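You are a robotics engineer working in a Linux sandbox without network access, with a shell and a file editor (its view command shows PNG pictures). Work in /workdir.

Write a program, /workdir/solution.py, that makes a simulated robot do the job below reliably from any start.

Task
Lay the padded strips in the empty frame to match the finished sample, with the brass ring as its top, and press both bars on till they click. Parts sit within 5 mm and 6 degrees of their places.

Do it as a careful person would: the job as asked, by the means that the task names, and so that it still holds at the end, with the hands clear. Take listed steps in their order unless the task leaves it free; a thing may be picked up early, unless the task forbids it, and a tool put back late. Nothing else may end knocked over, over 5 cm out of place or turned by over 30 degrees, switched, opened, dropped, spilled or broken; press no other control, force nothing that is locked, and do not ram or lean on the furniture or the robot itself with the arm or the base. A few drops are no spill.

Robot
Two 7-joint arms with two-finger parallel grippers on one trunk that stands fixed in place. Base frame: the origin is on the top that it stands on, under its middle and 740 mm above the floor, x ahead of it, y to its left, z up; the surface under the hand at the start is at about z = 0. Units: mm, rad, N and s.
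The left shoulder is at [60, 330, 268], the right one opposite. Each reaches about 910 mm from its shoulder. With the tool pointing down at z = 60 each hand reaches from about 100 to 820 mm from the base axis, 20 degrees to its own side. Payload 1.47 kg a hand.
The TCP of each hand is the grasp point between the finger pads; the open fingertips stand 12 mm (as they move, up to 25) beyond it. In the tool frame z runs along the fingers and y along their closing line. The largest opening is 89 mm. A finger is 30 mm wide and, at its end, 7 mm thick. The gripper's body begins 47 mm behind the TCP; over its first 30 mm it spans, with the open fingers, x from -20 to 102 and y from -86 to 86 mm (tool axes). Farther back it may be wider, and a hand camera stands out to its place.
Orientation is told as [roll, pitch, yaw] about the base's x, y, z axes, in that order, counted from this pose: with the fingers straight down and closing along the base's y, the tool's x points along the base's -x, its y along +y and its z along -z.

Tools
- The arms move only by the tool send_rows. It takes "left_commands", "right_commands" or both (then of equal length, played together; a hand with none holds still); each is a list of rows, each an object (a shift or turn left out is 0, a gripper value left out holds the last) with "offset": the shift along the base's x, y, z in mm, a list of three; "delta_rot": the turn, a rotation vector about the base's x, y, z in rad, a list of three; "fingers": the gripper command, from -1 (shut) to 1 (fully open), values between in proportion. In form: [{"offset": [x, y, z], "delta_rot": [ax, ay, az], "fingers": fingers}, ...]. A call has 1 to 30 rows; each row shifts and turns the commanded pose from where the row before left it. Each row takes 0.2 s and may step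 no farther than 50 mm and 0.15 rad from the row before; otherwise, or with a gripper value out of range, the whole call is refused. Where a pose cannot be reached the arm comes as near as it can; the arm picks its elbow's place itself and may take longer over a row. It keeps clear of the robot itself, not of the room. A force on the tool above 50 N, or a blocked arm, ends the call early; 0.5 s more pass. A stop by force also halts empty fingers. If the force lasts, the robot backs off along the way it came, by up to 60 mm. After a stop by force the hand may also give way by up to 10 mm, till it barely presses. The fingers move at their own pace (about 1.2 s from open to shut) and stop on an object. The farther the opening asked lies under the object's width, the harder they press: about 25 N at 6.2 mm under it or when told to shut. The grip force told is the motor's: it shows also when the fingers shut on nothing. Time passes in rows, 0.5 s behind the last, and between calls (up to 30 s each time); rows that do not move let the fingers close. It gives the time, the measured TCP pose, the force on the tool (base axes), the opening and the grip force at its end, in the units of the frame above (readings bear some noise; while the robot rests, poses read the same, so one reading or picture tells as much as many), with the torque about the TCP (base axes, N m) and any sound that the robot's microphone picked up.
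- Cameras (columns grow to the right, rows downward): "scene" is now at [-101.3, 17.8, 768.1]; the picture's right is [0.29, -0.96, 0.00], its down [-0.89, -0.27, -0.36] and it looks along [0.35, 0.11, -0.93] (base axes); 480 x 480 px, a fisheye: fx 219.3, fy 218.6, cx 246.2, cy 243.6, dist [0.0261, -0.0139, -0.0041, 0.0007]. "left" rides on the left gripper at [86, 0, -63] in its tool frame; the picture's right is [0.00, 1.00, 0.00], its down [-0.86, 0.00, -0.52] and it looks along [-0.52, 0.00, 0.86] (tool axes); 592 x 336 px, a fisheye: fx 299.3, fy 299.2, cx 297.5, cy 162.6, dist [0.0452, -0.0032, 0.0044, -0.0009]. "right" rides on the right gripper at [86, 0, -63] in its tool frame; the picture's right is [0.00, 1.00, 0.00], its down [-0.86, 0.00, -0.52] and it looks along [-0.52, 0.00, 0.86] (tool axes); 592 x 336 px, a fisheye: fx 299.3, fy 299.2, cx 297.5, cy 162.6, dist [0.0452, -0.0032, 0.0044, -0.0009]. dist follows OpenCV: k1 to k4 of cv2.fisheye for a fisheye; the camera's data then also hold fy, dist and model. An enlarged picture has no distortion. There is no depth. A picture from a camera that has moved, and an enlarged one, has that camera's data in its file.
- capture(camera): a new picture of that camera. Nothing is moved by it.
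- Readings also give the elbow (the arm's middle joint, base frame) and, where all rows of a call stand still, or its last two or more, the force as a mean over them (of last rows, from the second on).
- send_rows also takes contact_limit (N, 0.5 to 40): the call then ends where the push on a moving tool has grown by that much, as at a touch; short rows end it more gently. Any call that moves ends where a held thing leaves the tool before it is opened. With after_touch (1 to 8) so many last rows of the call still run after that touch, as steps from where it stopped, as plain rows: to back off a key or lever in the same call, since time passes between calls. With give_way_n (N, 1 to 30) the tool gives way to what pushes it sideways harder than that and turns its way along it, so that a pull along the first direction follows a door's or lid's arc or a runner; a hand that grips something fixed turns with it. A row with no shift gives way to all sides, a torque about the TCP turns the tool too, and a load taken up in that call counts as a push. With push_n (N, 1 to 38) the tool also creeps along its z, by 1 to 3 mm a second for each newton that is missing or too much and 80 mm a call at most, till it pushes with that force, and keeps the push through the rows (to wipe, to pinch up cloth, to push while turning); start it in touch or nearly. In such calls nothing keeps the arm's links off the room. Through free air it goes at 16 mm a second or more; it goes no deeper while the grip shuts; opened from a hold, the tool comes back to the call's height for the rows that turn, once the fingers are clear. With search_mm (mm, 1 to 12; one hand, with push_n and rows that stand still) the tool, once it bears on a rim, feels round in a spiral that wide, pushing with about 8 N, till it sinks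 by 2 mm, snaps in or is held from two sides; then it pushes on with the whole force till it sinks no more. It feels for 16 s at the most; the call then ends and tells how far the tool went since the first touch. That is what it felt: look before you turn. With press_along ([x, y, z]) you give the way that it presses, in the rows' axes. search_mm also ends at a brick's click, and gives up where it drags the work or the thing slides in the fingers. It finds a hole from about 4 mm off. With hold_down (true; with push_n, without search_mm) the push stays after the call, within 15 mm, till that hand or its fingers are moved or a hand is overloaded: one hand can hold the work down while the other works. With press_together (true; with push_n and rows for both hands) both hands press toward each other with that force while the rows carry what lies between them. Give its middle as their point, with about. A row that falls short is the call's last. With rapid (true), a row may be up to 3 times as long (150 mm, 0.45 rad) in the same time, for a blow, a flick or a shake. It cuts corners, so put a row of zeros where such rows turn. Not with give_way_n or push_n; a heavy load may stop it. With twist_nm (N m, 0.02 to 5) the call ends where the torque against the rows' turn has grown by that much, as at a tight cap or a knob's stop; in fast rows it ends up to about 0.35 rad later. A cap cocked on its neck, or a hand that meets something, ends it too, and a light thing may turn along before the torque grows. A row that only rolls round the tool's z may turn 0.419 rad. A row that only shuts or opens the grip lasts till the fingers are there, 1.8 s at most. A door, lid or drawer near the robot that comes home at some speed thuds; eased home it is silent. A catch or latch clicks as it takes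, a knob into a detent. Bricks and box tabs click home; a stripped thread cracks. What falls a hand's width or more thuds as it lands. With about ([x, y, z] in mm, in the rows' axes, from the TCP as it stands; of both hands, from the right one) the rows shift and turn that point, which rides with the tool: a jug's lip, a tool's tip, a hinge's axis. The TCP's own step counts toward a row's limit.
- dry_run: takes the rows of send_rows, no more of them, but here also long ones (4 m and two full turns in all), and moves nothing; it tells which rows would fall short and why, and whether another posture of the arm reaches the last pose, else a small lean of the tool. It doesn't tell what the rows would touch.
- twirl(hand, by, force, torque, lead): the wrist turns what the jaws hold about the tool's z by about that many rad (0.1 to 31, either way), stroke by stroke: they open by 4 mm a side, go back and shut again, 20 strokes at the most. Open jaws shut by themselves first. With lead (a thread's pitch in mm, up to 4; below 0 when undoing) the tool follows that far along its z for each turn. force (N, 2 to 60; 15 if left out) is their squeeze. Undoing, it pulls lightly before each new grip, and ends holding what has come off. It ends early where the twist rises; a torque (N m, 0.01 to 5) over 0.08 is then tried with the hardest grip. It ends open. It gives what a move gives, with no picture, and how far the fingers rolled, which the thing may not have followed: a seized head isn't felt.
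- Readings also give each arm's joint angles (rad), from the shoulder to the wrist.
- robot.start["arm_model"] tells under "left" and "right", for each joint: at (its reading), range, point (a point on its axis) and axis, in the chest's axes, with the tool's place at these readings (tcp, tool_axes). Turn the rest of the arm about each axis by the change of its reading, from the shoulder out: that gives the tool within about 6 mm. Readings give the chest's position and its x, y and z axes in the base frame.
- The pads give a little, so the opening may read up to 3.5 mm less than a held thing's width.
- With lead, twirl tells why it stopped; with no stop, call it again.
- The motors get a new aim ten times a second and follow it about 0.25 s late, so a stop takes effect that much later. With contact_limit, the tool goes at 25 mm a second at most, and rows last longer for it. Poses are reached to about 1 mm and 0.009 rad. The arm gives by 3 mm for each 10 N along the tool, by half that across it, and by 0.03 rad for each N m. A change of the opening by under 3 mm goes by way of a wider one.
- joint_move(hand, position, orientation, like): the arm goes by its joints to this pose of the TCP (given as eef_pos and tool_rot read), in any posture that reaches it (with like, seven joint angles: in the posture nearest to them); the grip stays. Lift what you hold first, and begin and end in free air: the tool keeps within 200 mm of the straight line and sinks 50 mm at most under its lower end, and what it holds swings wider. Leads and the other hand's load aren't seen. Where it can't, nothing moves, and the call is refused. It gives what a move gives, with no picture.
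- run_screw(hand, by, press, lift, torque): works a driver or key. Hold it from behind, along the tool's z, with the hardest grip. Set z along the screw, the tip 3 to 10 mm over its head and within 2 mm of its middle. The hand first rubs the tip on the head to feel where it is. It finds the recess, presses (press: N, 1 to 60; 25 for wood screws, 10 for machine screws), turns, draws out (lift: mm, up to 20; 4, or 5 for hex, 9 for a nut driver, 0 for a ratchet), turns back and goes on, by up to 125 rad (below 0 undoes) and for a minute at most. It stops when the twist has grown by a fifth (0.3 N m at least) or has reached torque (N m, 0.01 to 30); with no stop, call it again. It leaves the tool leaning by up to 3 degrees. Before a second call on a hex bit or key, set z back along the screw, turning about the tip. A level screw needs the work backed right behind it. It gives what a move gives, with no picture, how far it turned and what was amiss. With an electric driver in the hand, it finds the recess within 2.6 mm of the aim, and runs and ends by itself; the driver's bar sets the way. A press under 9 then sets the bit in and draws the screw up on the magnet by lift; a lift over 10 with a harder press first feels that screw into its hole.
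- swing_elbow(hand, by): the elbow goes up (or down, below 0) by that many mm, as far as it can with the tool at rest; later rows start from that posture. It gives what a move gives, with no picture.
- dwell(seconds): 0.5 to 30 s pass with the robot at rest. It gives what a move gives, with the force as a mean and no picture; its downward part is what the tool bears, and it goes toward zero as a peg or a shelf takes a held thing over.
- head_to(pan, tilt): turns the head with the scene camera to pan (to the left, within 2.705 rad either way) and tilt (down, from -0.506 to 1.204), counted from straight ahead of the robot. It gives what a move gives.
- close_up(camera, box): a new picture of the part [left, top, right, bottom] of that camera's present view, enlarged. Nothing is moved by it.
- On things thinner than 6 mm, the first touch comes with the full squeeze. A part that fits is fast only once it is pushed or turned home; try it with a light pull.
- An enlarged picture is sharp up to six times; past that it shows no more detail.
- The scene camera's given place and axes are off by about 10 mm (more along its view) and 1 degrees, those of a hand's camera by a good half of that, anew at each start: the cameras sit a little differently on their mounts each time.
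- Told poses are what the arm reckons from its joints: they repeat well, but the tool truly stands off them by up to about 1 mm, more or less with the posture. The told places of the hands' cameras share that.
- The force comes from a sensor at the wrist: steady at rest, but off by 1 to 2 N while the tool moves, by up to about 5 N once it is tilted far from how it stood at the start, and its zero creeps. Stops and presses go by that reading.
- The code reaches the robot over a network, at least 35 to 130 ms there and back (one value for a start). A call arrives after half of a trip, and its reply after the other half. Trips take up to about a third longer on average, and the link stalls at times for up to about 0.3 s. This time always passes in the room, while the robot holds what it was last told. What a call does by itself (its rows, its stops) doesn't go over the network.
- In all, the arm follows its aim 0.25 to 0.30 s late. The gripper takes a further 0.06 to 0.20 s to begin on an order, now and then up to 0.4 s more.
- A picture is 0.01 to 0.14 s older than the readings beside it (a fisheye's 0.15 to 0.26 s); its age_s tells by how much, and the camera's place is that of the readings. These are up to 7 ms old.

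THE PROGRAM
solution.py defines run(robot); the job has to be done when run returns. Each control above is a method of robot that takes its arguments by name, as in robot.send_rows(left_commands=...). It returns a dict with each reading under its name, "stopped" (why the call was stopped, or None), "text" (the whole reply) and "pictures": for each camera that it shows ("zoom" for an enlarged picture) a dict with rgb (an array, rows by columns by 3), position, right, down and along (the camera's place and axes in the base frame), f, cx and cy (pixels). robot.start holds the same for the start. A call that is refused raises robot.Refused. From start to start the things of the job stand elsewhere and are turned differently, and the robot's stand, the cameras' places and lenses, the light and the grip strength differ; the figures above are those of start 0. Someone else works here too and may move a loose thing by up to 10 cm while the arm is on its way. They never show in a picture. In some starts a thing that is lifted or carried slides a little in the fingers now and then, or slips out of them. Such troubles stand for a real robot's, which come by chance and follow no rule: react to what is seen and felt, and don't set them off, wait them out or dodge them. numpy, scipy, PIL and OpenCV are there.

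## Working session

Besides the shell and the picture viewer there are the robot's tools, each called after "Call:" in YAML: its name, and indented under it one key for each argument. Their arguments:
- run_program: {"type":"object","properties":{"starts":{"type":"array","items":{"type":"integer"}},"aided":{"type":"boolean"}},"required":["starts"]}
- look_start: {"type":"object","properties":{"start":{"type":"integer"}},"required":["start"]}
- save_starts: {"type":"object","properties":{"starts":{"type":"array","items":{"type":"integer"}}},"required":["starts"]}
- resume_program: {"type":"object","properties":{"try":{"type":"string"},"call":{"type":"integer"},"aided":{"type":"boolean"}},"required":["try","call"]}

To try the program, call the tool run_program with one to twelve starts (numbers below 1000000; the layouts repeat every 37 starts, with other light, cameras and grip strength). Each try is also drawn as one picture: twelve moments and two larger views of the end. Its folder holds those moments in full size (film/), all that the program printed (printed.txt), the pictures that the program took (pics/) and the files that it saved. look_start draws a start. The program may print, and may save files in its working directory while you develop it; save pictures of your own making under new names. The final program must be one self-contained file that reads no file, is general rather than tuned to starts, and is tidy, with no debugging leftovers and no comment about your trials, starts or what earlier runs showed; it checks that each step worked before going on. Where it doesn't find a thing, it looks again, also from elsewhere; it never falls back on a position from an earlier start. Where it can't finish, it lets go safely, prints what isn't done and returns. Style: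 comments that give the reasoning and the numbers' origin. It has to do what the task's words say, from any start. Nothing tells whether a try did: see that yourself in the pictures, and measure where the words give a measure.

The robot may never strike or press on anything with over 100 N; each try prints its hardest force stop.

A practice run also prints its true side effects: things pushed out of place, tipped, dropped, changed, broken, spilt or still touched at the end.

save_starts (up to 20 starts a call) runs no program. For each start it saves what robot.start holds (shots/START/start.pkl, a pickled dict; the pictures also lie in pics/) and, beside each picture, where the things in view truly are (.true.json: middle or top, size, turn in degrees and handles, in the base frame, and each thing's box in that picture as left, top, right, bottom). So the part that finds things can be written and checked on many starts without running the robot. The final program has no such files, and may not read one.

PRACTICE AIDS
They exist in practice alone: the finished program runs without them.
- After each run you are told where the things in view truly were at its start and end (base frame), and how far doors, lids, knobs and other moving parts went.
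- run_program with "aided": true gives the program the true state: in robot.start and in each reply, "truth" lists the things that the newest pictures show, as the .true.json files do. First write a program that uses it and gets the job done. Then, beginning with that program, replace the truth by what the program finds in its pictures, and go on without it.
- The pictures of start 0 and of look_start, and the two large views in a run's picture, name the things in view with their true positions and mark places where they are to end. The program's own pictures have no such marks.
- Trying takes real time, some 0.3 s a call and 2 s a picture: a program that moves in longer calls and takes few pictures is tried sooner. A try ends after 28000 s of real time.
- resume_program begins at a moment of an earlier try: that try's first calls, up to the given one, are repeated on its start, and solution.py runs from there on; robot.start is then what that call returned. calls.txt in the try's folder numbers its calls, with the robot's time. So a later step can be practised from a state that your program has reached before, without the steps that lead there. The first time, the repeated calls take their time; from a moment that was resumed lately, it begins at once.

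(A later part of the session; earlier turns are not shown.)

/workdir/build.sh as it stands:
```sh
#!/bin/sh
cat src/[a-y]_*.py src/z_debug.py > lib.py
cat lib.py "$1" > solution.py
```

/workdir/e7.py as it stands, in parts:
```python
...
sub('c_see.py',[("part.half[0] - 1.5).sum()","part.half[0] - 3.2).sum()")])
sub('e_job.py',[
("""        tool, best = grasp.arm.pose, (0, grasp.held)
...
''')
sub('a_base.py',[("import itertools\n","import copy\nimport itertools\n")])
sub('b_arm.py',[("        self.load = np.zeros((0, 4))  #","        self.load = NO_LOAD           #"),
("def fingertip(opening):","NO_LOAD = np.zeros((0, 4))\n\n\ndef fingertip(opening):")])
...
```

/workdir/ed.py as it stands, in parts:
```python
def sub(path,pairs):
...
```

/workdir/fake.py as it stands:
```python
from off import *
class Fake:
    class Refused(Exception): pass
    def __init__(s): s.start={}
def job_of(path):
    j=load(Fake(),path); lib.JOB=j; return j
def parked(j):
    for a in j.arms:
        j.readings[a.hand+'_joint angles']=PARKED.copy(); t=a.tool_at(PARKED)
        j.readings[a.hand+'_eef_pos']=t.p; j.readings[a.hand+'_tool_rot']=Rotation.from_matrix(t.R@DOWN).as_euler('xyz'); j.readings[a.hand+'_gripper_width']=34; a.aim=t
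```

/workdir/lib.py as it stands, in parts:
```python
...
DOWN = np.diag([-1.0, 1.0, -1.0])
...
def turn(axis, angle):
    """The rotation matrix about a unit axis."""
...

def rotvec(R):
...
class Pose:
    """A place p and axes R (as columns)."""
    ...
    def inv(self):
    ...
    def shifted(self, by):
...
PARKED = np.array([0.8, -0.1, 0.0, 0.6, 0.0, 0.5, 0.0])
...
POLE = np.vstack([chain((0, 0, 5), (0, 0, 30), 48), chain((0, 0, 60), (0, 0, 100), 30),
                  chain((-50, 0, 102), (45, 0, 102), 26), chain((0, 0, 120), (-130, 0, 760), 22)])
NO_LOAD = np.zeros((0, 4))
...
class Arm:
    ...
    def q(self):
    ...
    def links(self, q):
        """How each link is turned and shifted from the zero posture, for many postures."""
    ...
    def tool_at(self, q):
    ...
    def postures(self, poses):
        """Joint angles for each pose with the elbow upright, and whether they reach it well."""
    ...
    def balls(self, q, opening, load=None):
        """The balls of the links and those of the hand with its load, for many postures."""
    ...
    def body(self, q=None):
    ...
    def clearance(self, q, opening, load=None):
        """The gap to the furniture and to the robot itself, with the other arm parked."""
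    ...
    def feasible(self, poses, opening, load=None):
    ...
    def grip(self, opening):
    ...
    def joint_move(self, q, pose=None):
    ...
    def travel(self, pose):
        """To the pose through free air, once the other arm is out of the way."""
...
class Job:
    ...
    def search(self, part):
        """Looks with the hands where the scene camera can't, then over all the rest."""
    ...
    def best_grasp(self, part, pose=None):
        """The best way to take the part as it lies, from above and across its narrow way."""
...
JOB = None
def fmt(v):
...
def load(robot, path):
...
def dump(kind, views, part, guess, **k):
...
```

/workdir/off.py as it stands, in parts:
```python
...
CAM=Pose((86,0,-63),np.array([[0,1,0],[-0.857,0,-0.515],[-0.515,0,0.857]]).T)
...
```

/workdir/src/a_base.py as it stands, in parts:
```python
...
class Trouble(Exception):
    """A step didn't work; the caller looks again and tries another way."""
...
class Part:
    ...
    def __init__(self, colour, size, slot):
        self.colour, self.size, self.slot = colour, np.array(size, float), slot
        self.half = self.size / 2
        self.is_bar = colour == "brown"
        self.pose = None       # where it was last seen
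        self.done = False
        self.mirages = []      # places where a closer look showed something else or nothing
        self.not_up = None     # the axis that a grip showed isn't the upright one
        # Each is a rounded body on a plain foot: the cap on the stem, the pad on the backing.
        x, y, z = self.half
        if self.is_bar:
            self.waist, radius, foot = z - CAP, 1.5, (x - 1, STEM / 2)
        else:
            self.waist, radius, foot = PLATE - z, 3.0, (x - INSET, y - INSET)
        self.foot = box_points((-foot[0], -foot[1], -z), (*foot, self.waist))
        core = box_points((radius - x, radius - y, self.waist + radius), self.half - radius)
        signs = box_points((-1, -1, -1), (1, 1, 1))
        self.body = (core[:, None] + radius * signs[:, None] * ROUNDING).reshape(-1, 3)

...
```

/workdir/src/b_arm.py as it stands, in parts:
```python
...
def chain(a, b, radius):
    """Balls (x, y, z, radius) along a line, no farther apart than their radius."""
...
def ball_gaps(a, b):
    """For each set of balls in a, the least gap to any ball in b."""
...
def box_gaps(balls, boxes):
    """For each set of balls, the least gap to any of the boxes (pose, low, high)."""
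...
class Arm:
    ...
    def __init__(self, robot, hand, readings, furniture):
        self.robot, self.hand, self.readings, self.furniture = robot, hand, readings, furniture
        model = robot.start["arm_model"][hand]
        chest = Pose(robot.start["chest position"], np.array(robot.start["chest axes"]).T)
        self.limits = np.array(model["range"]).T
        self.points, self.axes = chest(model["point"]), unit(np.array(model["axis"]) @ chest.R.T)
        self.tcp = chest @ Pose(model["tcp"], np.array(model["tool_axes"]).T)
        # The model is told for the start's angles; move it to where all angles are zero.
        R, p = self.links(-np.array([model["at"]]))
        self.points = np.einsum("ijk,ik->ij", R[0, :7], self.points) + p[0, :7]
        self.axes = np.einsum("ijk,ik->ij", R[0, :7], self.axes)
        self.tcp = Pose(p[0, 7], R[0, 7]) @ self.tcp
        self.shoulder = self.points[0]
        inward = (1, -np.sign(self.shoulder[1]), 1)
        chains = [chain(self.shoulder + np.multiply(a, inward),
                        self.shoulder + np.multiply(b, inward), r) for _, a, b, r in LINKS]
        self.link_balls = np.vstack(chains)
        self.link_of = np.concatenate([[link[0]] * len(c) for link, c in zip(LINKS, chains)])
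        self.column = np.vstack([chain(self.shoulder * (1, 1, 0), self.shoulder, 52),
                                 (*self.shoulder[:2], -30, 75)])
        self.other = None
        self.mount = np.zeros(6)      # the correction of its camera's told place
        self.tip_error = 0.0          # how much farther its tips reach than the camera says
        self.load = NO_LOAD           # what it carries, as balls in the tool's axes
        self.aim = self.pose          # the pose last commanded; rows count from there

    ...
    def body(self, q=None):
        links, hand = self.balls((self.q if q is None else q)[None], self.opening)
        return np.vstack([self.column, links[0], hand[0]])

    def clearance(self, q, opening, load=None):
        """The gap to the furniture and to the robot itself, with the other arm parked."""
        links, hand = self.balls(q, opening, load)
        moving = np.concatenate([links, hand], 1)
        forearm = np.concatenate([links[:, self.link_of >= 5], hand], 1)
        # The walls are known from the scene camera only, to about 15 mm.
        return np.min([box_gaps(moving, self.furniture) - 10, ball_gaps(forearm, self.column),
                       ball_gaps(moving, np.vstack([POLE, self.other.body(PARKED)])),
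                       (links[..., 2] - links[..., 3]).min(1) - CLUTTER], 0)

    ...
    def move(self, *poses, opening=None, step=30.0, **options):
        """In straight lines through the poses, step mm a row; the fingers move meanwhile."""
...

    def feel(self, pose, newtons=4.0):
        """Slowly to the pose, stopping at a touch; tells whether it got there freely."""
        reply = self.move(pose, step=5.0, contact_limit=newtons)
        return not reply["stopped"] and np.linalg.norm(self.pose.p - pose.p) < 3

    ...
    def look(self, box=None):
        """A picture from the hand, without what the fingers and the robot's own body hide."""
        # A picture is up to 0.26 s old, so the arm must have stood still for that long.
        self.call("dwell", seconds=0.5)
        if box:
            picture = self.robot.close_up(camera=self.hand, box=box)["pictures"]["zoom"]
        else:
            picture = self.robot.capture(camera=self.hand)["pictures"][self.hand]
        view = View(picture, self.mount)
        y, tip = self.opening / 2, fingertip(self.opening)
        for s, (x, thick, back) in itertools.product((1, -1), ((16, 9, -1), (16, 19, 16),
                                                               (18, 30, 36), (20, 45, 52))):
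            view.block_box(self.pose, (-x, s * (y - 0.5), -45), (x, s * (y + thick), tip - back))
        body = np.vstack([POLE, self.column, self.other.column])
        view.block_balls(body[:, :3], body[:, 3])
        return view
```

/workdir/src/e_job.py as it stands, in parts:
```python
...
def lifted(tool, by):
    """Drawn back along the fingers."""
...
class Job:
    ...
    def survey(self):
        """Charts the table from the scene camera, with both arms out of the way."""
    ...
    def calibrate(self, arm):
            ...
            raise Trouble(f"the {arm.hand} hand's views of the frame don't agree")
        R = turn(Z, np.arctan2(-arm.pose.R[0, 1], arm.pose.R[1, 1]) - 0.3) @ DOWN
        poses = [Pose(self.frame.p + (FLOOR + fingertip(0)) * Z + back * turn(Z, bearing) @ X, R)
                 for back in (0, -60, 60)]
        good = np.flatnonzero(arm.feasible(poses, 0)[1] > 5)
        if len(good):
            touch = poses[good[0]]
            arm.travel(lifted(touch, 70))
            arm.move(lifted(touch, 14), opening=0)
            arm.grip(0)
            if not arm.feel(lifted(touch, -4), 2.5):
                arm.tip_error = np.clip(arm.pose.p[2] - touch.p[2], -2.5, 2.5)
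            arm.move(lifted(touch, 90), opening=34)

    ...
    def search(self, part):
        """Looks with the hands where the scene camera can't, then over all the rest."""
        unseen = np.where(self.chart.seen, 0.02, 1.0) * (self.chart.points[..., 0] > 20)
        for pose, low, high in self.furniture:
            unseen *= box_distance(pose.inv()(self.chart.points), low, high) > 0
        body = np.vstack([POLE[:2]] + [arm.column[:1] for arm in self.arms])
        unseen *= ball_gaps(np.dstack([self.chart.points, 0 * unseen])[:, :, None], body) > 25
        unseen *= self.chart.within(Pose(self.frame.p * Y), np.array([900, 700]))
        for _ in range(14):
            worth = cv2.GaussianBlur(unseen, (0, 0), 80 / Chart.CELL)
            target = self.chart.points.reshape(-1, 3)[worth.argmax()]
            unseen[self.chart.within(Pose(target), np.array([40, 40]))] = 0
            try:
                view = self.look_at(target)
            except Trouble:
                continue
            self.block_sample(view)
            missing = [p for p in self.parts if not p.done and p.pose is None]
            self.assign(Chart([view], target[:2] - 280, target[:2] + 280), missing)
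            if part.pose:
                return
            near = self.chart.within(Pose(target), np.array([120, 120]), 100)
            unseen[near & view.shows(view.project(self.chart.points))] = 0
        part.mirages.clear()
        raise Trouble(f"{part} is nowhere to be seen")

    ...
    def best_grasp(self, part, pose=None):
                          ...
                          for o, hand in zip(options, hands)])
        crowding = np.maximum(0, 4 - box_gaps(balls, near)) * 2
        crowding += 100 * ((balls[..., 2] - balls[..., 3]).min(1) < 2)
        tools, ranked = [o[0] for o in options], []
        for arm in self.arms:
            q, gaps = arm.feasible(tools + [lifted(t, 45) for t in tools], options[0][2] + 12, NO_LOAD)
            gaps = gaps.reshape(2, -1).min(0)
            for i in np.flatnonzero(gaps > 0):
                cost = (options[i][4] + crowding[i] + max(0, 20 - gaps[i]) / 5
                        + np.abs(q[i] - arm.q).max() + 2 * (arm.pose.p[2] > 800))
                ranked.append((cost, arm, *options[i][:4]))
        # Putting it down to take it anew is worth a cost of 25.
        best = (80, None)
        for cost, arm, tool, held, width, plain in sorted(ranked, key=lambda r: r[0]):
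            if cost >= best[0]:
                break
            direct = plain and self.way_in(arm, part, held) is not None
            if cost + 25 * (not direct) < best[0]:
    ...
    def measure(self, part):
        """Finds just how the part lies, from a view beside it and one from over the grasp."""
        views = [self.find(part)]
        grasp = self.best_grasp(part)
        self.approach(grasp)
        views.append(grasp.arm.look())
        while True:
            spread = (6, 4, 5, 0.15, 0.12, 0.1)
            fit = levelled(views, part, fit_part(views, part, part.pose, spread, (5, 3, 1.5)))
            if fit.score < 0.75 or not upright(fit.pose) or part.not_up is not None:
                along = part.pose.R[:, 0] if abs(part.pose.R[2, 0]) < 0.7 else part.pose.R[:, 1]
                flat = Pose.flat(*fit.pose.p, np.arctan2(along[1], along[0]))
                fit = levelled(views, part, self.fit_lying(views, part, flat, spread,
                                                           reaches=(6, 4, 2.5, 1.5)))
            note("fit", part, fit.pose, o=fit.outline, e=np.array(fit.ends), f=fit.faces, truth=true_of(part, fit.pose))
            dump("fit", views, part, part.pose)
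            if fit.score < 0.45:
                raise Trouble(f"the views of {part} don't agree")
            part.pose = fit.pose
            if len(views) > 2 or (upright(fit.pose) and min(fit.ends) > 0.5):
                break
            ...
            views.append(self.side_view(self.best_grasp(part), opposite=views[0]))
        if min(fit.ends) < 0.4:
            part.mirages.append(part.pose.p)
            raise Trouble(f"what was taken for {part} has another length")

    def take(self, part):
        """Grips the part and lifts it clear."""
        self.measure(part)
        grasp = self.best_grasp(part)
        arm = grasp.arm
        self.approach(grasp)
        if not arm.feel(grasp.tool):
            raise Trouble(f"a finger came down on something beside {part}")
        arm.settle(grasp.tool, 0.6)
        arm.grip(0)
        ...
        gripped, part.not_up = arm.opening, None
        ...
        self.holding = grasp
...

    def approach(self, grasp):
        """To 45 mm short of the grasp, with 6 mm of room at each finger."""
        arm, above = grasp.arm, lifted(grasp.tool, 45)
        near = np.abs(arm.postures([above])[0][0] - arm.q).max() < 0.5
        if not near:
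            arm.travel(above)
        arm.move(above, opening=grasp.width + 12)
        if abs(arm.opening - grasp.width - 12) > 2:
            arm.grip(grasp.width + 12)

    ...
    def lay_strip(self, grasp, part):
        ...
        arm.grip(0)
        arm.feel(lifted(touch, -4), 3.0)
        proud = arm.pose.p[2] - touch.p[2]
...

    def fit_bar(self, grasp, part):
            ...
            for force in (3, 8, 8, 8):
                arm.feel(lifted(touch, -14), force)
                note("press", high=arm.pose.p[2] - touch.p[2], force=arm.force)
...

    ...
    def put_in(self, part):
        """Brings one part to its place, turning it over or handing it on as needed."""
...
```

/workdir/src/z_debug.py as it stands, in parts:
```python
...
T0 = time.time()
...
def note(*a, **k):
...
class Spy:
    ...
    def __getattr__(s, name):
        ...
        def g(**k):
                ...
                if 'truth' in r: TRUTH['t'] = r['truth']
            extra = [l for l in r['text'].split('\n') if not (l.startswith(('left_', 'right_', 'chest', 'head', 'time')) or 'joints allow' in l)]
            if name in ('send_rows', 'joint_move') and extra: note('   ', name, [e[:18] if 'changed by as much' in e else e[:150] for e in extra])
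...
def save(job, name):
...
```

View /workdir/v/a.png

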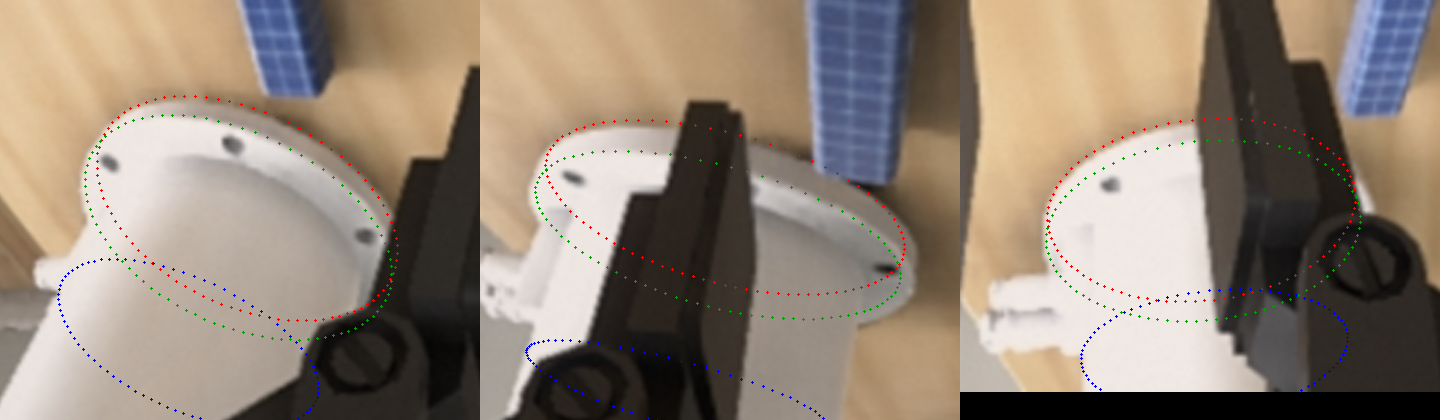

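```bash
cd /workdir && cat > t13.py <<'E'
from fake import *
import json
j=job_of('runs/019_start4/p08.pkl'); parked(j)
p=j.parts[9]; p.pose=Pose((151.7,245.3,8.7),turn(Z,-3.003))
for f in ('416','419'):
    pass
g=j.best_grasp(p); a=g.arm
print(a.hand,fmt(g.tool),g.direct)
c=json.load(open(sorted(glob.glob('runs/019_start4/pics/*.json'))[-1])); print(c)
CAMp=Pose(c['position'],np.array([c['right'],c['down'],c['along']]).T); tool=CAMp@CAM.inv(); print(fmt(tool))
a=j.arms[1]
for dz in (0,-20,-40,-45):
    t=tool.shifted(Z*dz); q,ok=a.postures([t]); links,hand=a.balls(q,32,NO_LOAD)
    allb=np.concatenate([links,hand],1)[0]
    for name,B in (('pole',POLE),('othercol',a.other.column),('other',a.other.body(PARKED)),('own',a.column)):
        S=allb if name!='own' else np.concatenate([links[0][a.link_of>=5],hand[0]])
        d=np.linalg.norm(S[:,None,:3]-B[:,:3],axis=-1)-S[:,3:]-B[:,3]; i,k=np.unravel_index(d.argmin(),d.shape)
        print(dz,name,'%.0f'%d.min(),S[i].round(),B[k].round())
    print(q.round(2))
E
python t13.py
```

```text
right <151.7 245.3 37.1|0.000 0.000 -3.003> True
{'position': [237.7, 253.0, 147.0], 'right': [0.1347, -0.9907, -0.0201], 'down': [-0.8521, -0.1261, 0.5079], 'along': [-0.5057, -0.0513, -0.8611], 'f': 299.3, 'cx': 297.5, 'cy': 162.6, 'fy': 299.2, 'dist': [0.0452, -0.0032, 0.0044, -0.0009], 'model': 'fisheye', 'age_s': 0.198}
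<152.8 242.8 83.3|-0.020 0.008 -3.007>
0 pole 123 [123.  62. 418.  46.] [-52.   0. 376.  22.]
0 othercol 31 [147. 283. 134.  16.] [ 60. 330. 134.  52.]
0 other 31 [147. 283. 134.  16.] [ 60. 330. 134.  52.]
0 own 328 [123.  62. 418.  45.] [  60. -330.  268.   52.]
[[ 1.41  0.52  0.    1.77 -0.    0.83  1.28]]
-20 pole 122 [124.  66. 402.  46.] [-52.   0. 376.  22.]
-20 othercol 33 [147. 283. 114.  16.] [ 60. 330. 134.  52.]
-20 other 33 [147. 283. 114.  16.] [ 60. 330. 134.  52.]
-20 own 326 [124.  66. 402.  45.] [  60. -330.  268.   52.]
[[ 1.41  0.55  0.    1.78 -0.    0.78  1.28]]
-40 pole 121 [125.  70. 386.  46.] [-48.   0. 355.  22.]
-40 othercol 31 [147. 283.  94.  16.] [ 60. 330.  89.  52.]
-40 other 31 [147. 283.  94.  16.] [ 60. 330.  89.  52.]
-40 own 325 [125.  70. 386.  45.] [  60. -330.  268.   52.]
[[ 1.41  0.59  0.    1.79 -0.    0.74  1.28]]
-45 pole 121 [125.  71. 382.  46.] [-48.   0. 355.  22.]
-45 othercol 31 [147. 283.  89.  16.] [ 60. 330.  89.  52.]
-45 other 31 [147. 283.  89.  16.] [ 60. 330.  89.  52.]
-45 own 325 [125.  71. 382.  45.] [  60. -330.  268.   52.]
[[ 1.41  0.6   0.    1.79 -0.    0.73  1.28]]
```

```bash
cd /workdir && cat > x1.py <<'E'
def run(robot):
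    global JOB
    job = JOB = Job(robot)
    for arm in job.arms: arm.joint_move(PARKED)
    L, R = job.arms
    out = []
    def rows_to(arm, poses):
        rows, last = [], arm.aim
        for pose in poses:
            rows.append({"offset": (pose.p - last.p).tolist(), "delta_rot": rotvec(pose.R @ last.R.T).tolist()}); last = pose
        return rows
    first = True
    for arm, centre, name, ang in ((R, L.shoulder, 'othercol', -0.75), (R, L.shoulder, 'othercol', -1.3), (L, L.shoulder, 'owncol', 0.0), (L, L.shoulder, 'owncol', 1.2), (L, L.shoulder, 'owncol', -1.2), (R, np.zeros(3), 'pole', 0.0), (R, np.zeros(3), 'pole', -0.8)):
        d = turn(Z, ang) @ X; c = centre * (1, 1, 0)
        for yaw in np.arange(0, 2 * np.pi, np.pi / 4):
            for lean in (0, 0.5):
                Rt = turn(np.cross(Z, d), lean) @ turn(Z, ang + yaw) @ DOWN
                start = Pose(c + 260 * d + Z * 90, Rt)
                if arm.feasible([start], 32)[1][0] < 5: continue
                try:
                    arm.travel(start)
                    if abs(arm.opening - 32) > 3: arm.grip(32)
                except Trouble as e:
                    print('skip', e); continue
                poses = [Pose(c + r * d + Z * 50, Rt) for r in np.arange(230, 60, -8)]
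                r = robot.dry_run(**{arm.hand + '_commands': rows_to(arm, poses)})
                if first: print(r.keys()); first = False
                txt = ' '.join(l for l in r['text'].split('\n') if not l.startswith(('left_', 'right_', 'chest', 'head', 'time')))
                q, ok = arm.postures(poses); g = arm.clearance(q, 32)
                out.append((arm.hand, name, ang, yaw, lean, txt, g, ok, [(p.p, p.R) for p in poses]))
                print(arm.hand, name, ang, '%.2f' % yaw, lean, txt[:260])
    pickle.dump(out, open('probe.pkl', 'wb'))
    print('=' * 2100)
E
./build.sh x1.py
```

```text
(no output)
```

Call:
run_program:
  starts: [1]

```text
start 1: the program ran to its end; ended at 202 s after 185 calls; force stops 0; side effects: none; picture: runs/020_start1/film.png
truly, at the start (base frame, mm): patchwork frame middle [366.0, 230.0, 11.0], turned -90.0 degrees; long padded strip middle [245.0, 552.0, 17.0], turned -90.0 degrees; short padded strip middle [425.0, 422.0, 17.0], turned -163.0 degrees; short padded strip middle [293.0, 582.0, 17.0], turned -90.0 degrees; short padded strip middle [281.0, 398.0, 17.0], turned -47.0 degrees; long padded strip middle [343.0, 587.0, 17.0], turned -93.0 degrees; short padded strip middle [389.0, 663.0, 17.0], turned -77.0 degrees; short padded strip middle [138.0, 459.0, 9.0], turned 76.0 degrees; long padded strip middle [429.0, 503.0, 17.0], turned -105.0 degrees; short padded strip middle [611.0, 482.0, 9.0], turned 109.0 degrees; padded square middle [199.0, 245.0, 9.0], turned 116.0 degrees; short padded strip middle [245.0, -18.0, 17.0], turned -90.0 degrees; long padded strip middle [337.0, -44.0, 17.0], turned -176.0 degrees; long padded strip middle [144.0, 107.0, 9.0], turned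 40.0 degrees; short padded strip middle [572.0, -21.0, 9.0], turned -174.0 degrees; long padded strip middle [113.0, -87.0, 9.0], turned 90.0 degrees
truly, at the end (base frame, mm): patchwork frame middle [366.0, 230.0, 11.0], turned -90.0 degrees; long padded strip middle [245.0, 552.0, 17.0], turned -90.0 degrees; short padded strip middle [425.0, 422.0, 17.0], turned -163.0 degrees; short padded strip middle [293.0, 582.0, 17.0], turned -90.0 degrees; short padded strip middle [281.0, 398.0, 17.0], turned -47.0 degrees; long padded strip middle [343.0, 587.0, 17.0], turned -93.0 degrees; short padded strip middle [389.0, 663.0, 17.0], turned -77.0 degrees; short padded strip middle [138.0, 459.0, 9.0], turned 76.0 degrees; long padded strip middle [429.0, 503.0, 17.0], turned -105.0 degrees; short padded strip middle [611.0, 482.0, 9.0], turned 109.0 degrees; padded square middle [199.0, 245.0, 9.0], turned 116.0 degrees; short padded strip middle [245.0, -18.0, 17.0], turned -90.0 degrees; long padded strip middle [337.0, -44.0, 17.0], turned -176.0 degrees; long padded strip middle [144.0, 107.0, 9.0], turned 40.0 degrees; short padded strip middle [572.0, -21.0, 9.0], turned -174.0 degrees; long padded strip middle [113.0, -87.0, 9.0], turned 90.0 degrees
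from here)
right pole 0.0 5.50 0 right hand would fall short: row 20, 21, 22 (row 20: the arm would meet the robot's body; short by 3.0 mm and 0.0 rad; no clear posture reaches the last pose from here)
right pole 0.0 5.50 0.5 right hand would fall short: row 19, 20, 21, 22 (row 19: the arm would meet the robot's body; short by 3.0 mm and 0.0 rad; no clear posture reaches the last pose from here)
=================================================================================================================================================================================================================================================================================================================================================================================================================================================================================================================================================================================================================================================================================================================================================================================================================================================================================================================================================================================================================================================================================================================================================================================================================================================================================================================================================================================================================================================================================================================================================================================================================================================================================================================================================================================================================================================================================================================================================================================================================================================================================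===================================================================================================
```

```bash
cd /workdir && cat > t14.py <<'E'
import pickle,re,numpy as np
for hand,name,ang,yaw,lean,txt,g,ok,poses in pickle.load(open('runs/020_start1/probe.pkl','rb')):
    m=re.search(r"\(row (\d+): ([^;]*); short by ([\d.]+)",txt)
    rs=np.arange(230,60,-8)
    if not m: print(hand,name,ang,'%.2f'%yaw,lean,'free; g end %.0f'%g[-1],ok[-1]); continue
    i=int(m[1])-1; r=rs[i]+float(m[3])
    print(hand,name,ang,'%.2f'%yaw,lean,'r=%.0f'%r,'gap=%.0f'%np.interp(r,rs[::-1],g[::-1]),ok[i],m[2][14:40])
E
python t14.py
```

```text
right othercol -0.75 0.00 0 r=177 gap=20 True meet the robot's body
right othercol -0.75 0.00 0.5 r=123 gap=10 True meet the robot's body
right othercol -0.75 0.79 0 r=122 gap=18 True meet the robot's body
right othercol -0.75 0.79 0.5 r=116 gap=31 True meet the robot's body
right othercol -0.75 1.57 0 r=142 gap=33 True meet the robot's body
right othercol -0.75 1.57 0.5 r=115 gap=32 False meet the robot's body
right othercol -0.75 2.36 0 r=117 gap=20 False meet the robot's body
right othercol -0.75 2.36 0.5 r=114 gap=29 True meet the robot's body
right othercol -0.75 3.14 0 r=124 gap=14 True meet the robot's body
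right othercol -0.75 3.14 0.5 r=106 gap=32 True meet the robot's body
right othercol -0.75 3.93 0 r=122 gap=25 True meet the robot's body
right othercol -0.75 3.93 0.5 r=116 gap=31 True meet the robot's body
right othercol -0.75 4.71 0 r=142 gap=33 True meet the robot's body
right othercol -0.75 4.71 0.5 r=115 gap=32 True meet the robot's body
right othercol -0.75 5.50 0 r=122 gap=18 True meet the robot's body
right othercol -0.75 5.50 0.5 r=114 gap=29 True meet the robot's body
right othercol -1.3 0.00 0 r=171 gap=15 True meet the robot's body
right othercol -1.3 0.00 0.5 r=118 gap=6 True meet the robot's body
right othercol -1.3 0.79 0 r=118 gap=11 True meet the other arm
right othercol -1.3 0.79 0.5 r=107 gap=22 True meet the robot's body
right othercol -1.3 1.57 0 r=132 gap=22 True meet the robot's body
right othercol -1.3 2.36 0 r=118 gap=11 True meet the other arm
right othercol -1.3 2.36 0.5 r=102 gap=17 True meet the robot's body
right othercol -1.3 3.14 0 r=118 gap=8 True meet the other arm
right othercol -1.3 3.14 0.5 r=97 gap=24 True meet the robot's body
right othercol -1.3 3.93 0 r=118 gap=11 True meet the other arm
right othercol -1.3 3.93 0.5 r=107 gap=22 True meet the robot's body
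right othercol -1.3 4.71 0 r=132 gap=22 True meet the robot's body
right othercol -1.3 4.71 0.5 r=106 gap=23 True meet the robot's body
right othercol -1.3 5.50 0 r=118 gap=11 True meet the other arm
right othercol -1.3 5.50 0.5 r=102 gap=17 True meet the robot's body
left owncol 0.0 0.79 0 r=168 gap=-11 False its end (1 is at the shoul
left owncol 0.0 0.79 0.5 r=118 gap=33 False meet the robot's body
left owncol 0.0 1.57 0 r=168 gap=-11 False its end (1 is at the shoul
left owncol 0.0 1.57 0.5 r=118 gap=35 False meet the robot's body
left owncol 0.0 2.36 0 r=168 gap=-11 False its end (1 is at the shoul
left owncol 0.0 2.36 0.5 r=118 gap=33 False meet the robot's body
left owncol 0.0 3.14 0 r=168 gap=-11 False its end (1 is at the shoul
left owncol 0.0 3.14 0.5 r=108 gap=34 False meet the robot's body
left owncol 0.0 3.93 0 r=168 gap=-11 False its end (1 is at the shoul
left owncol 0.0 3.93 0.5 r=118 gap=33 False meet the robot's body
left owncol 0.0 4.71 0 r=168 gap=-11 False its end (1 is at the shoul
left owncol 0.0 4.71 0.5 r=118 gap=35 False meet the robot's body
left owncol 0.0 5.50 0 r=188 gap=10 False meet the robot's body
left owncol 0.0 5.50 0.5 r=118 gap=33 False meet the robot's body
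left owncol 1.2 0.79 0 r=168 gap=-11 False its end (1 is at the shoul
left owncol 1.2 0.79 0.5 r=106 gap=21 False meet the robot's body
left owncol 1.2 1.57 0 r=168 gap=-11 False its end (1 is at the shoul
left owncol 1.2 1.57 0.5 r=108 gap=25 False meet the robot's body
left owncol 1.2 2.36 0 r=168 gap=-11 False its end (1 is at the shoul
left owncol 1.2 2.36 0.5 r=109 gap=24 False meet the robot's body
left owncol 1.2 3.14 0 r=168 gap=-11 False its end (1 is at the shoul
left owncol 1.2 3.14 0.5 r=100 gap=27 False meet the robot's body
left owncol 1.2 3.93 0 r=168 gap=-11 False its end (1 is at the shoul
left owncol 1.2 3.93 0.5 r=106 gap=21 False meet the robot's body
left owncol 1.2 4.71 0 r=168 gap=-11 False its end (1 is at the shoul
left owncol 1.2 4.71 0.5 r=108 gap=25 False meet the robot's body
left owncol 1.2 5.50 0 r=188 gap=10 False meet the robot's body
left owncol 1.2 5.50 0.5 r=109 gap=24 False meet the robot's body
left owncol -1.2 0.79 0 r=168 gap=-11 False its end (1 is at the shoul
left owncol -1.2 0.79 0.5 r=109 gap=24 False meet the robot's body
left owncol -1.2 1.57 0 r=168 gap=-11 False its end (1 is at the shoul
left owncol -1.2 1.57 0.5 r=108 gap=25 False meet the robot's body
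left owncol -1.2 2.36 0 r=168 gap=-11 False its end (1 is at the shoul
left owncol -1.2 2.36 0.5 r=107 gap=22 False meet the robot's body
left owncol -1.2 3.14 0 r=168 gap=-11 False its end (1 is at the shoul
left owncol -1.2 3.14 0.5 r=100 gap=27 False meet the robot's body
left owncol -1.2 3.93 0 r=168 gap=-11 False its end (1 is at the shoul
left owncol -1.2 3.93 0.5 r=109 gap=24 False meet the robot's body
left owncol -1.2 4.71 0 r=168 gap=-11 False its end (1 is at the shoul
left owncol -1.2 4.71 0.5 r=108 gap=25 False meet the robot's body
left owncol -1.2 5.50 0 r=189 gap=11 False meet the robot's body
left owncol -1.2 5.50 0.5 r=107 gap=22 False meet the robot's body
right pole 0.0 0.00 0 r=118 gap=-26 True meet the robot's body
right pole 0.0 0.00 0.5 r=76 gap=-3 True meet the robot's body
right pole 0.0 1.57 0 r=98 gap=-31 False meet the robot's body
right pole 0.0 1.57 0.5 r=86 gap=-11 True meet the robot's body
right pole 0.0 2.36 0 r=81 gap=-18 True meet the robot's body
right pole 0.0 2.36 0.5 r=89 gap=8 True meet the robot's body
right pole 0.0 3.14 0 r=67 gap=-29 True meet the robot's body
right pole 0.0 3.14 0.5 r=76 gap=7 True meet the robot's body
right pole 0.0 3.93 0 r=81 gap=-18 True meet the robot's body
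right pole 0.0 3.93 0.5 r=89 gap=8 True meet the robot's body
right pole 0.0 4.71 0 r=98 gap=-31 True meet the robot's body
right pole 0.0 4.71 0.5 r=86 gap=-11 True meet the robot's body
right pole 0.0 5.50 0 r=81 gap=-18 True meet the robot's body
right pole 0.0 5.50 0.5 r=89 gap=8 True meet the robot's body
```

```bash
cd /workdir && cat > t15.py <<'E'
from fake import *
j=job_of('runs/019_start4/p08.pkl'); parked(j); a=j.arms[0]
print(a.limits.round(2))
for lean in (0.3,0.5,0.7,0.85,1.0):
  for r in (200,170,140,110,90):
    ang=1.2; d=turn(Z,ang)@X; Rt = turn(np.cross(Z, d), lean) @ turn(Z, ang + 3.14) @ DOWN
    p=Pose(a.shoulder*(1,1,0)+r*d+Z*35,Rt); q,ok=a.postures([p]); t=a.tool_at(q[0])
    print(lean,r,q[0].round(2),ok[0],np.linalg.norm(t.p-p.p).round(1),a.clearance(q,32).round())
E
python t15.py
```

```text
[[-3.05 -2.02 -3.05 -0.05 -3.05 -1.66 -3.05]
 [ 3.05  2.06  3.05  3.16  3.05  3.11  3.05]]
0.3 200 [-1.2  -0.25  0.    2.93 -0.    0.76 -0.  ] True 0.0 [93.]
0.3 170 [-1.2  -0.37  0.    3.03 -0.    0.79 -0.  ] True 0.0 [66.]
0.3 140 [-1.2  -0.52  0.    3.13 -0.    0.84 -0.  ] False 0.0 [38.]
0.3 110 [-1.2  -0.73  0.    3.23 -0.    0.94 -0.  ] False 0.0 [8.]
0.3 90 [-1.2  -0.93  0.    3.3  -0.    1.07 -0.  ] False 0.0 [-13.]
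0.5 200 [-1.2  -0.06  0.    2.76 -0.    0.95 -0.  ] True 0.0 [82.]
0.5 170 [-1.2  -0.16  0.    2.86 -0.    0.94 -0.  ] True 0.0 [81.]
0.5 140 [-1.2  -0.26  0.    2.96 -0.    0.94 -0.  ] True 0.0 [54.]
0.5 110 [-1.2  -0.38  0.    3.06 -0.    0.97 -0.  ] False 0.0 [27.]
0.5 90 [-1.2  -0.49  0.    3.13 -0.    1.   -0.  ] False 0.0 [11.]
0.7 200 [-1.2   0.12  0.    2.59 -0.    1.13 -0.  ] True 0.0 [66.]
0.7 170 [-1.2   0.05  0.    2.69 -0.    1.1  -0.  ] True 0.0 [66.]
0.7 140 [-1.2  -0.03  0.    2.8  -0.    1.08 -0.  ] True 0.0 [53.]
0.7 110 [-1.2  -0.12  0.    2.9  -0.    1.06 -0.  ] True 0.0 [28.]
0.7 90 [-1.2  -0.19  0.    2.97 -0.    1.06 -0.  ] True 0.0 [12.]
0.85 200 [-1.2   0.26  0.    2.47 -0.    1.26 -0.  ] True 0.0 [51.]
0.85 170 [-1.2   0.19  0.    2.57 -0.    1.22 -0.  ] True 0.0 [51.]
0.85 140 [-1.2   0.12  0.    2.68 -0.    1.19 -0.  ] True 0.0 [51.]
0.85 110 [-1.2   0.05  0.    2.78 -0.    1.16 -0.  ] True 0.0 [29.]
0.85 90 [-1.2   0.    0.    2.85 -0.    1.14 -0.  ] True 0.0 [13.]
1.0 200 [-1.2   0.4   0.    2.34 -0.    1.4  -0.  ] True 0.0 [34.]
1.0 170 [-1.2   0.34  0.    2.45 -0.    1.35 -0.  ] True 0.0 [34.]
1.0 140 [-1.2   0.27  0.    2.56 -0.    1.3  -0.  ] True 0.0 [34.]
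1.0 110 [-1.2   0.21  0.    2.67 -0.    1.26 -0.  ] True 0.0 [30.]
1.0 90 [-1.2   0.17  0.    2.74 -0.    1.23 -0.  ] True 0.0 [14.]
```

```bash
cd /workdir && cat > e8.py <<'E'
from ed import *
sub('a_base.py',[('''        self.not_up = None ''','''        self.failed = []       # grasps that the arm didn't get into
        self.not_up = None ''')])
sub('b_arm.py',[('''        self.column = np.vstack([chain(self.shoulder * (1, 1, 0), self.shoulder, 52),
                                 (*self.shoulder[:2], -30, 75)])
''','''        self.column = chain((*self.shoulder[:2], 45), self.shoulder, 50)
        self.foot = np.array([(*(self.shoulder * (1, 1, 0) + 50 * turn(Z, a) @ X), 14)
                              for a in np.arange(0, 2 * np.pi, np.pi / 8)])
'''),
('''        return np.vstack([self.column, links[0], hand[0]])''','''        return np.vstack([self.foot, self.column, links[0], hand[0]])'''),
('''        # The walls are known from the scene camera only, to about 15 mm.
        return np.min([box_gaps(moving, self.furniture) - 10, ball_gaps(forearm, self.column),
                       ball_gaps(moving, np.vstack([POLE, self.other.body(PARKED)])),
''','''        # The controller keeps a hand 15 to 38 mm off the arms' columns, by how it is turned.
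        # What lies between these counts as only just clear.
        column = np.minimum(ball_gaps(forearm, self.column), ball_gaps(moving, self.other.column))
        # The furniture is known from the scene camera only, to about 10 mm.
        return np.min([box_gaps(moving, self.furniture) - 10,
                       np.maximum(column - 38, (column - 15) / 10), ball_gaps(hand, self.foot),
                       ball_gaps(moving, np.vstack([POLE, self.other.body(PARKED)])) - 8,
'''),
('''    def feel(self, pose, newtons=4.0):
        """Slowly to the pose, stopping at a touch; tells whether it got there freely."""
        reply = self.move(pose, step=5.0, contact_limit=newtons)''','''    def feel(self, pose, newtons=4.0, step=4.0):
        """Slowly to the pose, stopping at a touch; tells whether it got there freely."""
        reply = self.move(pose, step=step, contact_limit=newtons)'''),
('''np.vstack([POLE, self.column, self.other.column])''','''np.vstack([POLE, self.foot, self.column, self.other.foot, self.other.column])'''),
])
sub('e_job.py',[('arm.feel(lifted(touch, -4), 2.5):','arm.feel(lifted(touch, -4), 2.5, step=1.5):'),
('arm.move(lifted(touch, 14), opening=0)','arm.move(lifted(touch, 10), opening=0)'),
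('''[arm.column[:1] for arm in self.arms])''','''[arm.column[:1] - (0, 0, 30, 0) for arm in self.arms])'''),
('''                cost = (options[i][4] + crowding[i] + max(0, 20 - gaps[i]) / 5
                        + np.abs(q[i] - arm.q).max() + 2 * (arm.pose.p[2] > 800))''','''                failed = sum(g.arm is arm and np.linalg.norm(g.tool.p - tools[i].p) < 15
                             and np.trace(g.tool.R.T @ tools[i].R) > 2.96 for g in part.failed)
                cost = (options[i][4] + crowding[i] + 20 * failed + np.abs(q[i] - arm.q).max()
                        + np.interp(gaps[i], (0, 3, 20), (20, 4, 0)) + 2 * (arm.pose.p[2] > 800))'''),
('''        self.approach(grasp)
        views.append''','''        self.approach(grasp, part)
        views.append'''),
('''        if min(fit.ends) < 0.4:
            part.mirages.append(part.pose.p)
            raise Trouble(f"what was taken for {part} has another length")
''','''        if any(0 <= end < 0.4 for end in fit.ends):
            part.mirages.append(part.pose.p)
            raise Trouble(f"what was taken for {part} has another length")
        return min(fit.ends) > 0
'''),
('''from a view beside it and one from over the grasp."""''','''and tells whether both its ends were seen."""'''),
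('''        self.measure(part)
        grasp = self.best_grasp(part)
        arm = grasp.arm
        self.approach(grasp)
        if not arm.feel(grasp.tool):
            raise Trouble(f"a finger came down on something beside {part}")
''','''        whole = self.measure(part)
        grasp = self.best_grasp(part)
        # With an end hidden it could be the other strip of its colour: it's put out in the open.
        arm, grasp.direct = grasp.arm, grasp.direct and whole
        self.approach(grasp, part)
        arm.move(lifted(grasp.tool, 30))
        if not arm.feel(grasp.tool):
            part.failed.append(grasp)
            raise Trouble(f"the fingers didn't get down beside {part}")
'''),
('''    def approach(self, grasp):''','''    def approach(self, grasp, part):'''),
('''        near = np.abs(arm.postures([above])[0][0] - arm.q).max() < 0.5
        if not near:
            arm.travel(above)
        arm.move(above, opening=grasp.width + 12)
''','''        try:
            if np.abs(arm.postures([above])[0][0] - arm.q).max() > 0.5:
                arm.travel(above)
            arm.move(above, opening=grasp.width + 12)
        except Trouble:
            part.failed.append(grasp)
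            raise
'''),
("arm.feel(lifted(touch, -4), 3.0)","arm.feel(lifted(touch, -4), 3.0, step=2.5)"),
("arm.feel(lifted(touch, -14), force)","arm.feel(lifted(touch, -14), force, step=1.5)"),
])
sub('e_job.py',[("        arm.move(lifted(grasp.tool, 30))\n","")])
sub('z_debug.py',[("'joints allow' in l)","'joints allow' in l or l.startswith('stops so far'))")])
E
python e8.py && cat > r2.py <<'E'

def run(robot):
    global JOB
    job = JOB = load(Spy(robot), '/workdir/runs/019_start1/p12.pkl')
    try:
        for k, p in enumerate(job.parts):
            if p.done: continue
            job.put_in(p)
            save(job, 'p%02d' % k); note('saved', k, real=time.time() - T0)
        job.survey()
    except Exception as e:
        import traceback
        print('END', e, traceback.format_exc()[-900:])
    print('\n' * 3000)
E
./build.sh r2.py; grep saved runs/019_start1/printed.txt | tail -1
```

```text
 528 #418 saved 12 real=734.83
```

Call:
resume_program:
  try: "019_start1"
  call: 418
  aided: true

```text
start 1: the program ran to its end; ended at 861 s after 243 calls; force stops 1, the hardest at 50 N; side effects: none; picture: runs/021_start1/film.png
truly, at the start (base frame, mm): patchwork frame middle [366.0, 230.0, 11.0], turned -90.0 degrees; long padded strip middle [245.0, 552.0, 17.0], turned -90.0 degrees; short padded strip middle [425.0, 422.0, 17.0], turned -163.0 degrees; short padded strip middle [293.0, 582.0, 17.0], turned -90.0 degrees; short padded strip middle [281.0, 398.0, 17.0], turned -47.0 degrees; long padded strip middle [343.0, 587.0, 17.0], turned -93.0 degrees; short padded strip middle [389.0, 663.0, 17.0], turned -77.0 degrees; short padded strip middle [138.0, 459.0, 9.0], turned 76.0 degrees; long padded strip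 middle [429.0, 503.0, 17.0], turned -105.0 degrees; short padded strip middle [611.0, 482.0, 9.0], turned 109.0 degrees; padded square middle [199.0, 245.0, 9.0], turned 116.0 degrees; short padded strip middle [245.0, -18.0, 17.0], turned -90.0 degrees; long padded strip middle [337.0, -44.0, 17.0], turned -176.0 degrees; long padded strip middle [144.0, 107.0, 9.0], turned 40.0 degrees; short padded strip middle [572.0, -21.0, 9.0], turned -174.0 degrees; long padded strip middle [113.0, -87.0, 9.0], turned 90.0 degrees
truly, at the end (base frame, mm): patchwork frame middle [366.0, 229.0, 11.0], turned -90.0 degrees; long padded strip middle [436.0, 229.0, 15.0], turned -90.0 degrees; short padded strip middle [349.0, 203.0, 15.0], turned -179.0 degrees; short padded strip middle [351.0, 163.0, 15.0], turned -179.0 degrees; short padded strip middle [340.0, 274.0, 15.0], turned -180.0 degrees; long padded strip middle [264.0, 218.0, 15.0], turned 90.0 degrees; short padded strip middle [339.0, 255.0, 15.0], turned -180.0 degrees; short padded strip middle [340.0, 294.0, 15.0], turned 0.0 degrees; long padded strip middle [304.0, 218.0, 15.0], turned -90.0 degrees; short padded strip middle [351.0, 143.0, 15.0], turned 0.0 degrees; padded square middle [349.0, 229.0, 15.0], turned 90.0 degrees; short padded strip middle [340.0, 315.0, 15.0], turned 0.0 degrees; long padded strip middle [324.0, 218.0, 15.0], turned -89.0 degrees; long padded strip middle [416.0, 229.0, 15.0], turned 90.0 degrees; short padded strip middle [350.0, 183.0, 15.0], turned -179.0 degrees; long padded strip middle [284.0, 218.0, 15.0], turned 90.0 degrees
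```

```bash
cd /workdir && grep -v "^$" runs/021_start1/printed.txt | grep -v "locate\|peek" | sed -n '22,200p' | cut -c1-200
```

```text
 628 #487 end <417.7 236.8 49.8|0.001 0.002 -1.571> want=[417.5 236.5 50] force=[0.9 0.6 0.1] turn=[-0 0.001 0.002]
 632 #491     send_rows ['stopped in row 9 (']
 635 #491 touch proud=0.10 force=[0.7 0.2 1.1]
 636 #492 saved 14 real=856.81
 642 #498 fit the teal piece of 172 mm <244.6 -19.4 17.1|0.000 0.002 1.582> o=0.78 e=[1 1] f=0.99 truth=[245.0, -18.0, 17.0],-90.0,0
 647 #501 grip right <244.6 -1.1 45.8|-0.004 0.002 -1.559> want=[244.4 -1.4 45.5] width=19.80 direct=True
 652 #505 in hand <-18.4 -0.0 28.7|0.000 0.000 3.142> <-17.8 -1.1 29.5|0.000 0.005 3.133> sure=0.78
 652 #505 frame <351.3 228.9 0.0|0.000 0.000 -1.558>
 652 #505 lay <322.5 315.8 44.5|-0.000 0.005 0.004> rise=5.46 tight=True
 656 #507 lower <325.6 318.8 54.6|0.001 0.003 -0.000> want=[325.9 319.3 55] force=[0.9 0.5 -0.3] free=True
 659 #510 level <326.1 315.4 54.9|-0.002 0.007 0.006> want=[326 315.4 55] force=[1 0.9 -0.4]
 660 #511 lower <324.7 316.0 51.1|-0.004 -0.042 0.005> want=[324.6 315.4 51.2] force=[0.7 0.4 -0.2] free=True
 664 #515 end <320.4 314.6 49.5|-0.005 -0.045 0.002> want=[320.7 315.3 51.2] force=[2.7 0.6 1.7] turn=[0.005 0.003 0.002]
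 670 #519     send_rows ['stopped in row 9 (']
 673 #519 touch proud=0.10 force=[0.7 0.4 0.3]
 674 #520 saved 15 real=919.47
 689 #529 fit the teal piece of 192 mm <245.2 551.6 17.6|0.000 0.002 1.579> o=0.88 e=[1 1] f=0.97 truth=[245.0, 552.0, 17.0],-90.0,0
 695 #533 grip left <244.5 579.5 46.5|0.005 0.000 -1.562> want=[244.9 579.6 46.7] width=19.80 direct=True
 700 #537 in hand <-27.9 0.0 28.9|0.000 0.000 3.142> <-40.8 0.3 29.5|0.000 -0.001 3.134> sure=0.66
 700 #537 frame <350.6 229.0 0.0|0.000 0.000 -1.552>
 700 #537 lay <435.9 271.4 44.5|-0.000 -0.001 -1.560> rise=6.23 tight=True
 704 #539 lower <439.4 275.1 54.3|0.002 0.000 -1.559> want=[439.3 274.9 55] force=[0 0.3 -0.9] free=True
 707 #543 level <435.3 275.1 55.2|0.002 0.000 -1.560> want=[435.4 274.9 55] force=[0.1 0.3 -1]
 708 #544 lower <435.2 273.7 53.7|0.002 0.042 -1.557> want=[435.4 273.6 53.7] force=[0 0.3 -1.1] free=True
 712 #548 end <435.2 270.0 53.6|-0.005 0.042 -1.559> want=[435.5 269.7 53.7] force=[0.3 0.1 -0.8] turn=[-0.001 -0.005 -0.001]
 715 #552     send_rows ['stopped in row 8 (']
 717 #552 touch proud=2.90 force=[-0.1 0.2 0]
the teal piece of 192 mm: the teal piece of 192 mm stands 2.9 mm proud
 727 #563 fit the teal piece of 192 mm <435.8 244.4 19.8|-0.004 -0.034 1.586> o=0.92 e=[1 1] f=0.98 truth=[435.0, 245.0, 19.0],-90.0,2
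 734 #567 grip left <435.1 293.1 51.1|0.002 0.037 -1.557> want=[435 292.5 50.7] width=19.80 direct=True
 737 #571 in hand <-49.9 -0.0 29.5|0.000 0.000 3.142> <-49.8 0.5 30.1|0.000 0.002 3.134> sure=0.90
 737 #571 frame <350.5 229.1 0.0|0.000 0.000 -1.553>
 737 #571 lay <435.6 280.5 45.1|-0.000 0.002 -1.561> rise=5.61 tight=True
 741 #573 lower <438.7 284.7 55.1|0.000 0.000 -1.564> want=[439 284 55.6] force=[0.2 0.3 -0.9] free=True
 744 #577 level <434.7 283.8 55.2|0.000 0.002 -1.564> want=[435.1 283.9 55.6] force=[0.4 0.3 -1]
 745 #578 lower <435.7 282.5 53.8|0.002 0.044 -1.562> want=[435.1 282.7 54.7] force=[0.1 0.2 -0.8] free=True
 749 #582 end <435.5 278.5 55.5|0.004 0.044 -1.559> want=[435.2 278.8 54.7] force=[-0.3 0.4 -1.1] turn=[-0.001 0.004 -0.002]
 753 #586     send_rows ['stopped in row 9 (']
 755 #586 touch proud=-0.60 force=[-0.5 0.3 0]
 756 #587 saved 16 real=1052.20
 764 #593 fit a bar <505.5 558.6 17.7|-0.001 0.002 1.522> o=0.85 e=[1 1] f=1.00 truth=[339.0, 315.0, 15.0],0.0,0
 770 #596 grip left <507.6 603.5 47.3|-0.002 -0.002 -1.620> want=[507.6 603 46.7] width=25.80 direct=True
 775 #600 in hand <-44.9 0.0 29.7|0.000 0.000 3.142> <-43.4 0.5 30.0|-0.000 -0.006 3.131> sure=0.91
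 775 #600 frame <350.7 228.9 0.0|0.000 0.000 -1.554>
 778 #603 above <454.5 274.0 64.0|0.000 -0.007 -1.564> want=[454.4 274.3 63.7] force=[0.1 0.2 -1.3] turn=[0.001 -0 -0]
 780 #604 on pegs <454.9 274.6 52.9|0.000 -0.007 -1.564> high=0.18 force=[-1.1 0.5 2]
 785 #610     send_rows ['heard: snap', 'stopped in row 17 ']
 789 #610 press high=-1.60 force=[0 0.4 -0.4]
 789 #611     send_rows ['stopped in row 4 (']
 790 #611 press high=-1.70 force=[-0.1 0.5 -0.1]
 790 #612     send_rows ['stopped in row 4 (']
 792 #612 press high=-1.70 force=[-0.1 0.5 -0.2]
 792 #613     send_rows ['stopped in row 5 (']
 793 #613 press high=-1.60 force=[-0.1 0.5 0.1]
 796 #616     send_rows ['stopped in row 16 ']
 800 #616 press high=-1.80 force=[0.2 0.1 -0.1]
 800 #617     send_rows ['stopped in row 4 (']
 801 #617 press high=-1.90 force=[-0.2 0.1 -0.1]
 801 #618     send_rows ['stopped in row 4 (']
 802 #618 press high=-1.90 force=[0 0.1 -0.3]
 802 #619     send_rows ['stopped in row 4 (']
 804 #619 press high=-1.90 force=[-0.4 0.2 0.1]
 806 #621 saved 17 real=1133.84
 812 #627 fit a bar <463.7 -59.7 17.5|-0.000 0.001 1.580> o=0.89 e=[1 1] f=1.00 truth=[350.0, 143.0, 15.0],0.0,0
 817 #630 grip left <463.2 -0.6 46.5|0.002 -0.002 -1.562> want=[463.2 -0.5 46.5] width=25.80 direct=True
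 824 #634 in hand <-59.0 -0.0 29.1|0.000 0.000 3.142> <-58.9 0.8 29.4|-0.000 -0.003 3.134> sure=0.90
 824 #634 frame <349.9 229.1 0.0|0.000 0.000 -1.554>
 829 #638 above <247.3 167.8 64.0|-0.000 -0.002 1.581> want=[246.8 168.3 63.3] force=[0.1 0.6 -1.3] turn=[0.001 0 -0.001]
 829 #639     send_rows ['stopped in row 3 (']
 830 #639 on pegs <247.4 167.7 60.5|-0.000 -0.002 1.581> high=8.23 force=[0.1 0.4 -1.2]
 834 #645     send_rows ['heard: snap', 'stopped in row 17 ']
 838 #645 press high=-1.80 force=[0.2 0.6 -0.3]
 838 #646     send_rows ['stopped in row 4 (']
 840 #646 press high=-1.80 force=[0.2 0.4 -0.1]
 840 #647     send_rows ['stopped in row 4 (']
 841 #647 press high=-1.80 force=[0.1 0.3 -0.4]
 841 #648     send_rows ['stopped in row 4 (']
 842 #648 press high=-1.80 force=[-0.1 0.8 0.4]
 845 #651     send_rows ['stopped in row 17 ']
 849 #651 press high=-1.60 force=[0.4 0.2 0.1]
 849 #652     send_rows ['stopped in row 3 (']
 850 #652 press high=-1.70 force=[-0.1 0.5 0.4]
 850 #653     send_rows ['stopped in row 3 (']
 851 #653 press high=-1.70 force=[0 -0.2 0.2]
 851 #654     send_rows ['stopped in row 3 (']
 853 #654 press high=-1.70 force=[-0.2 0.4 0.3]
 854 #656 saved 18 real=1210.07
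```

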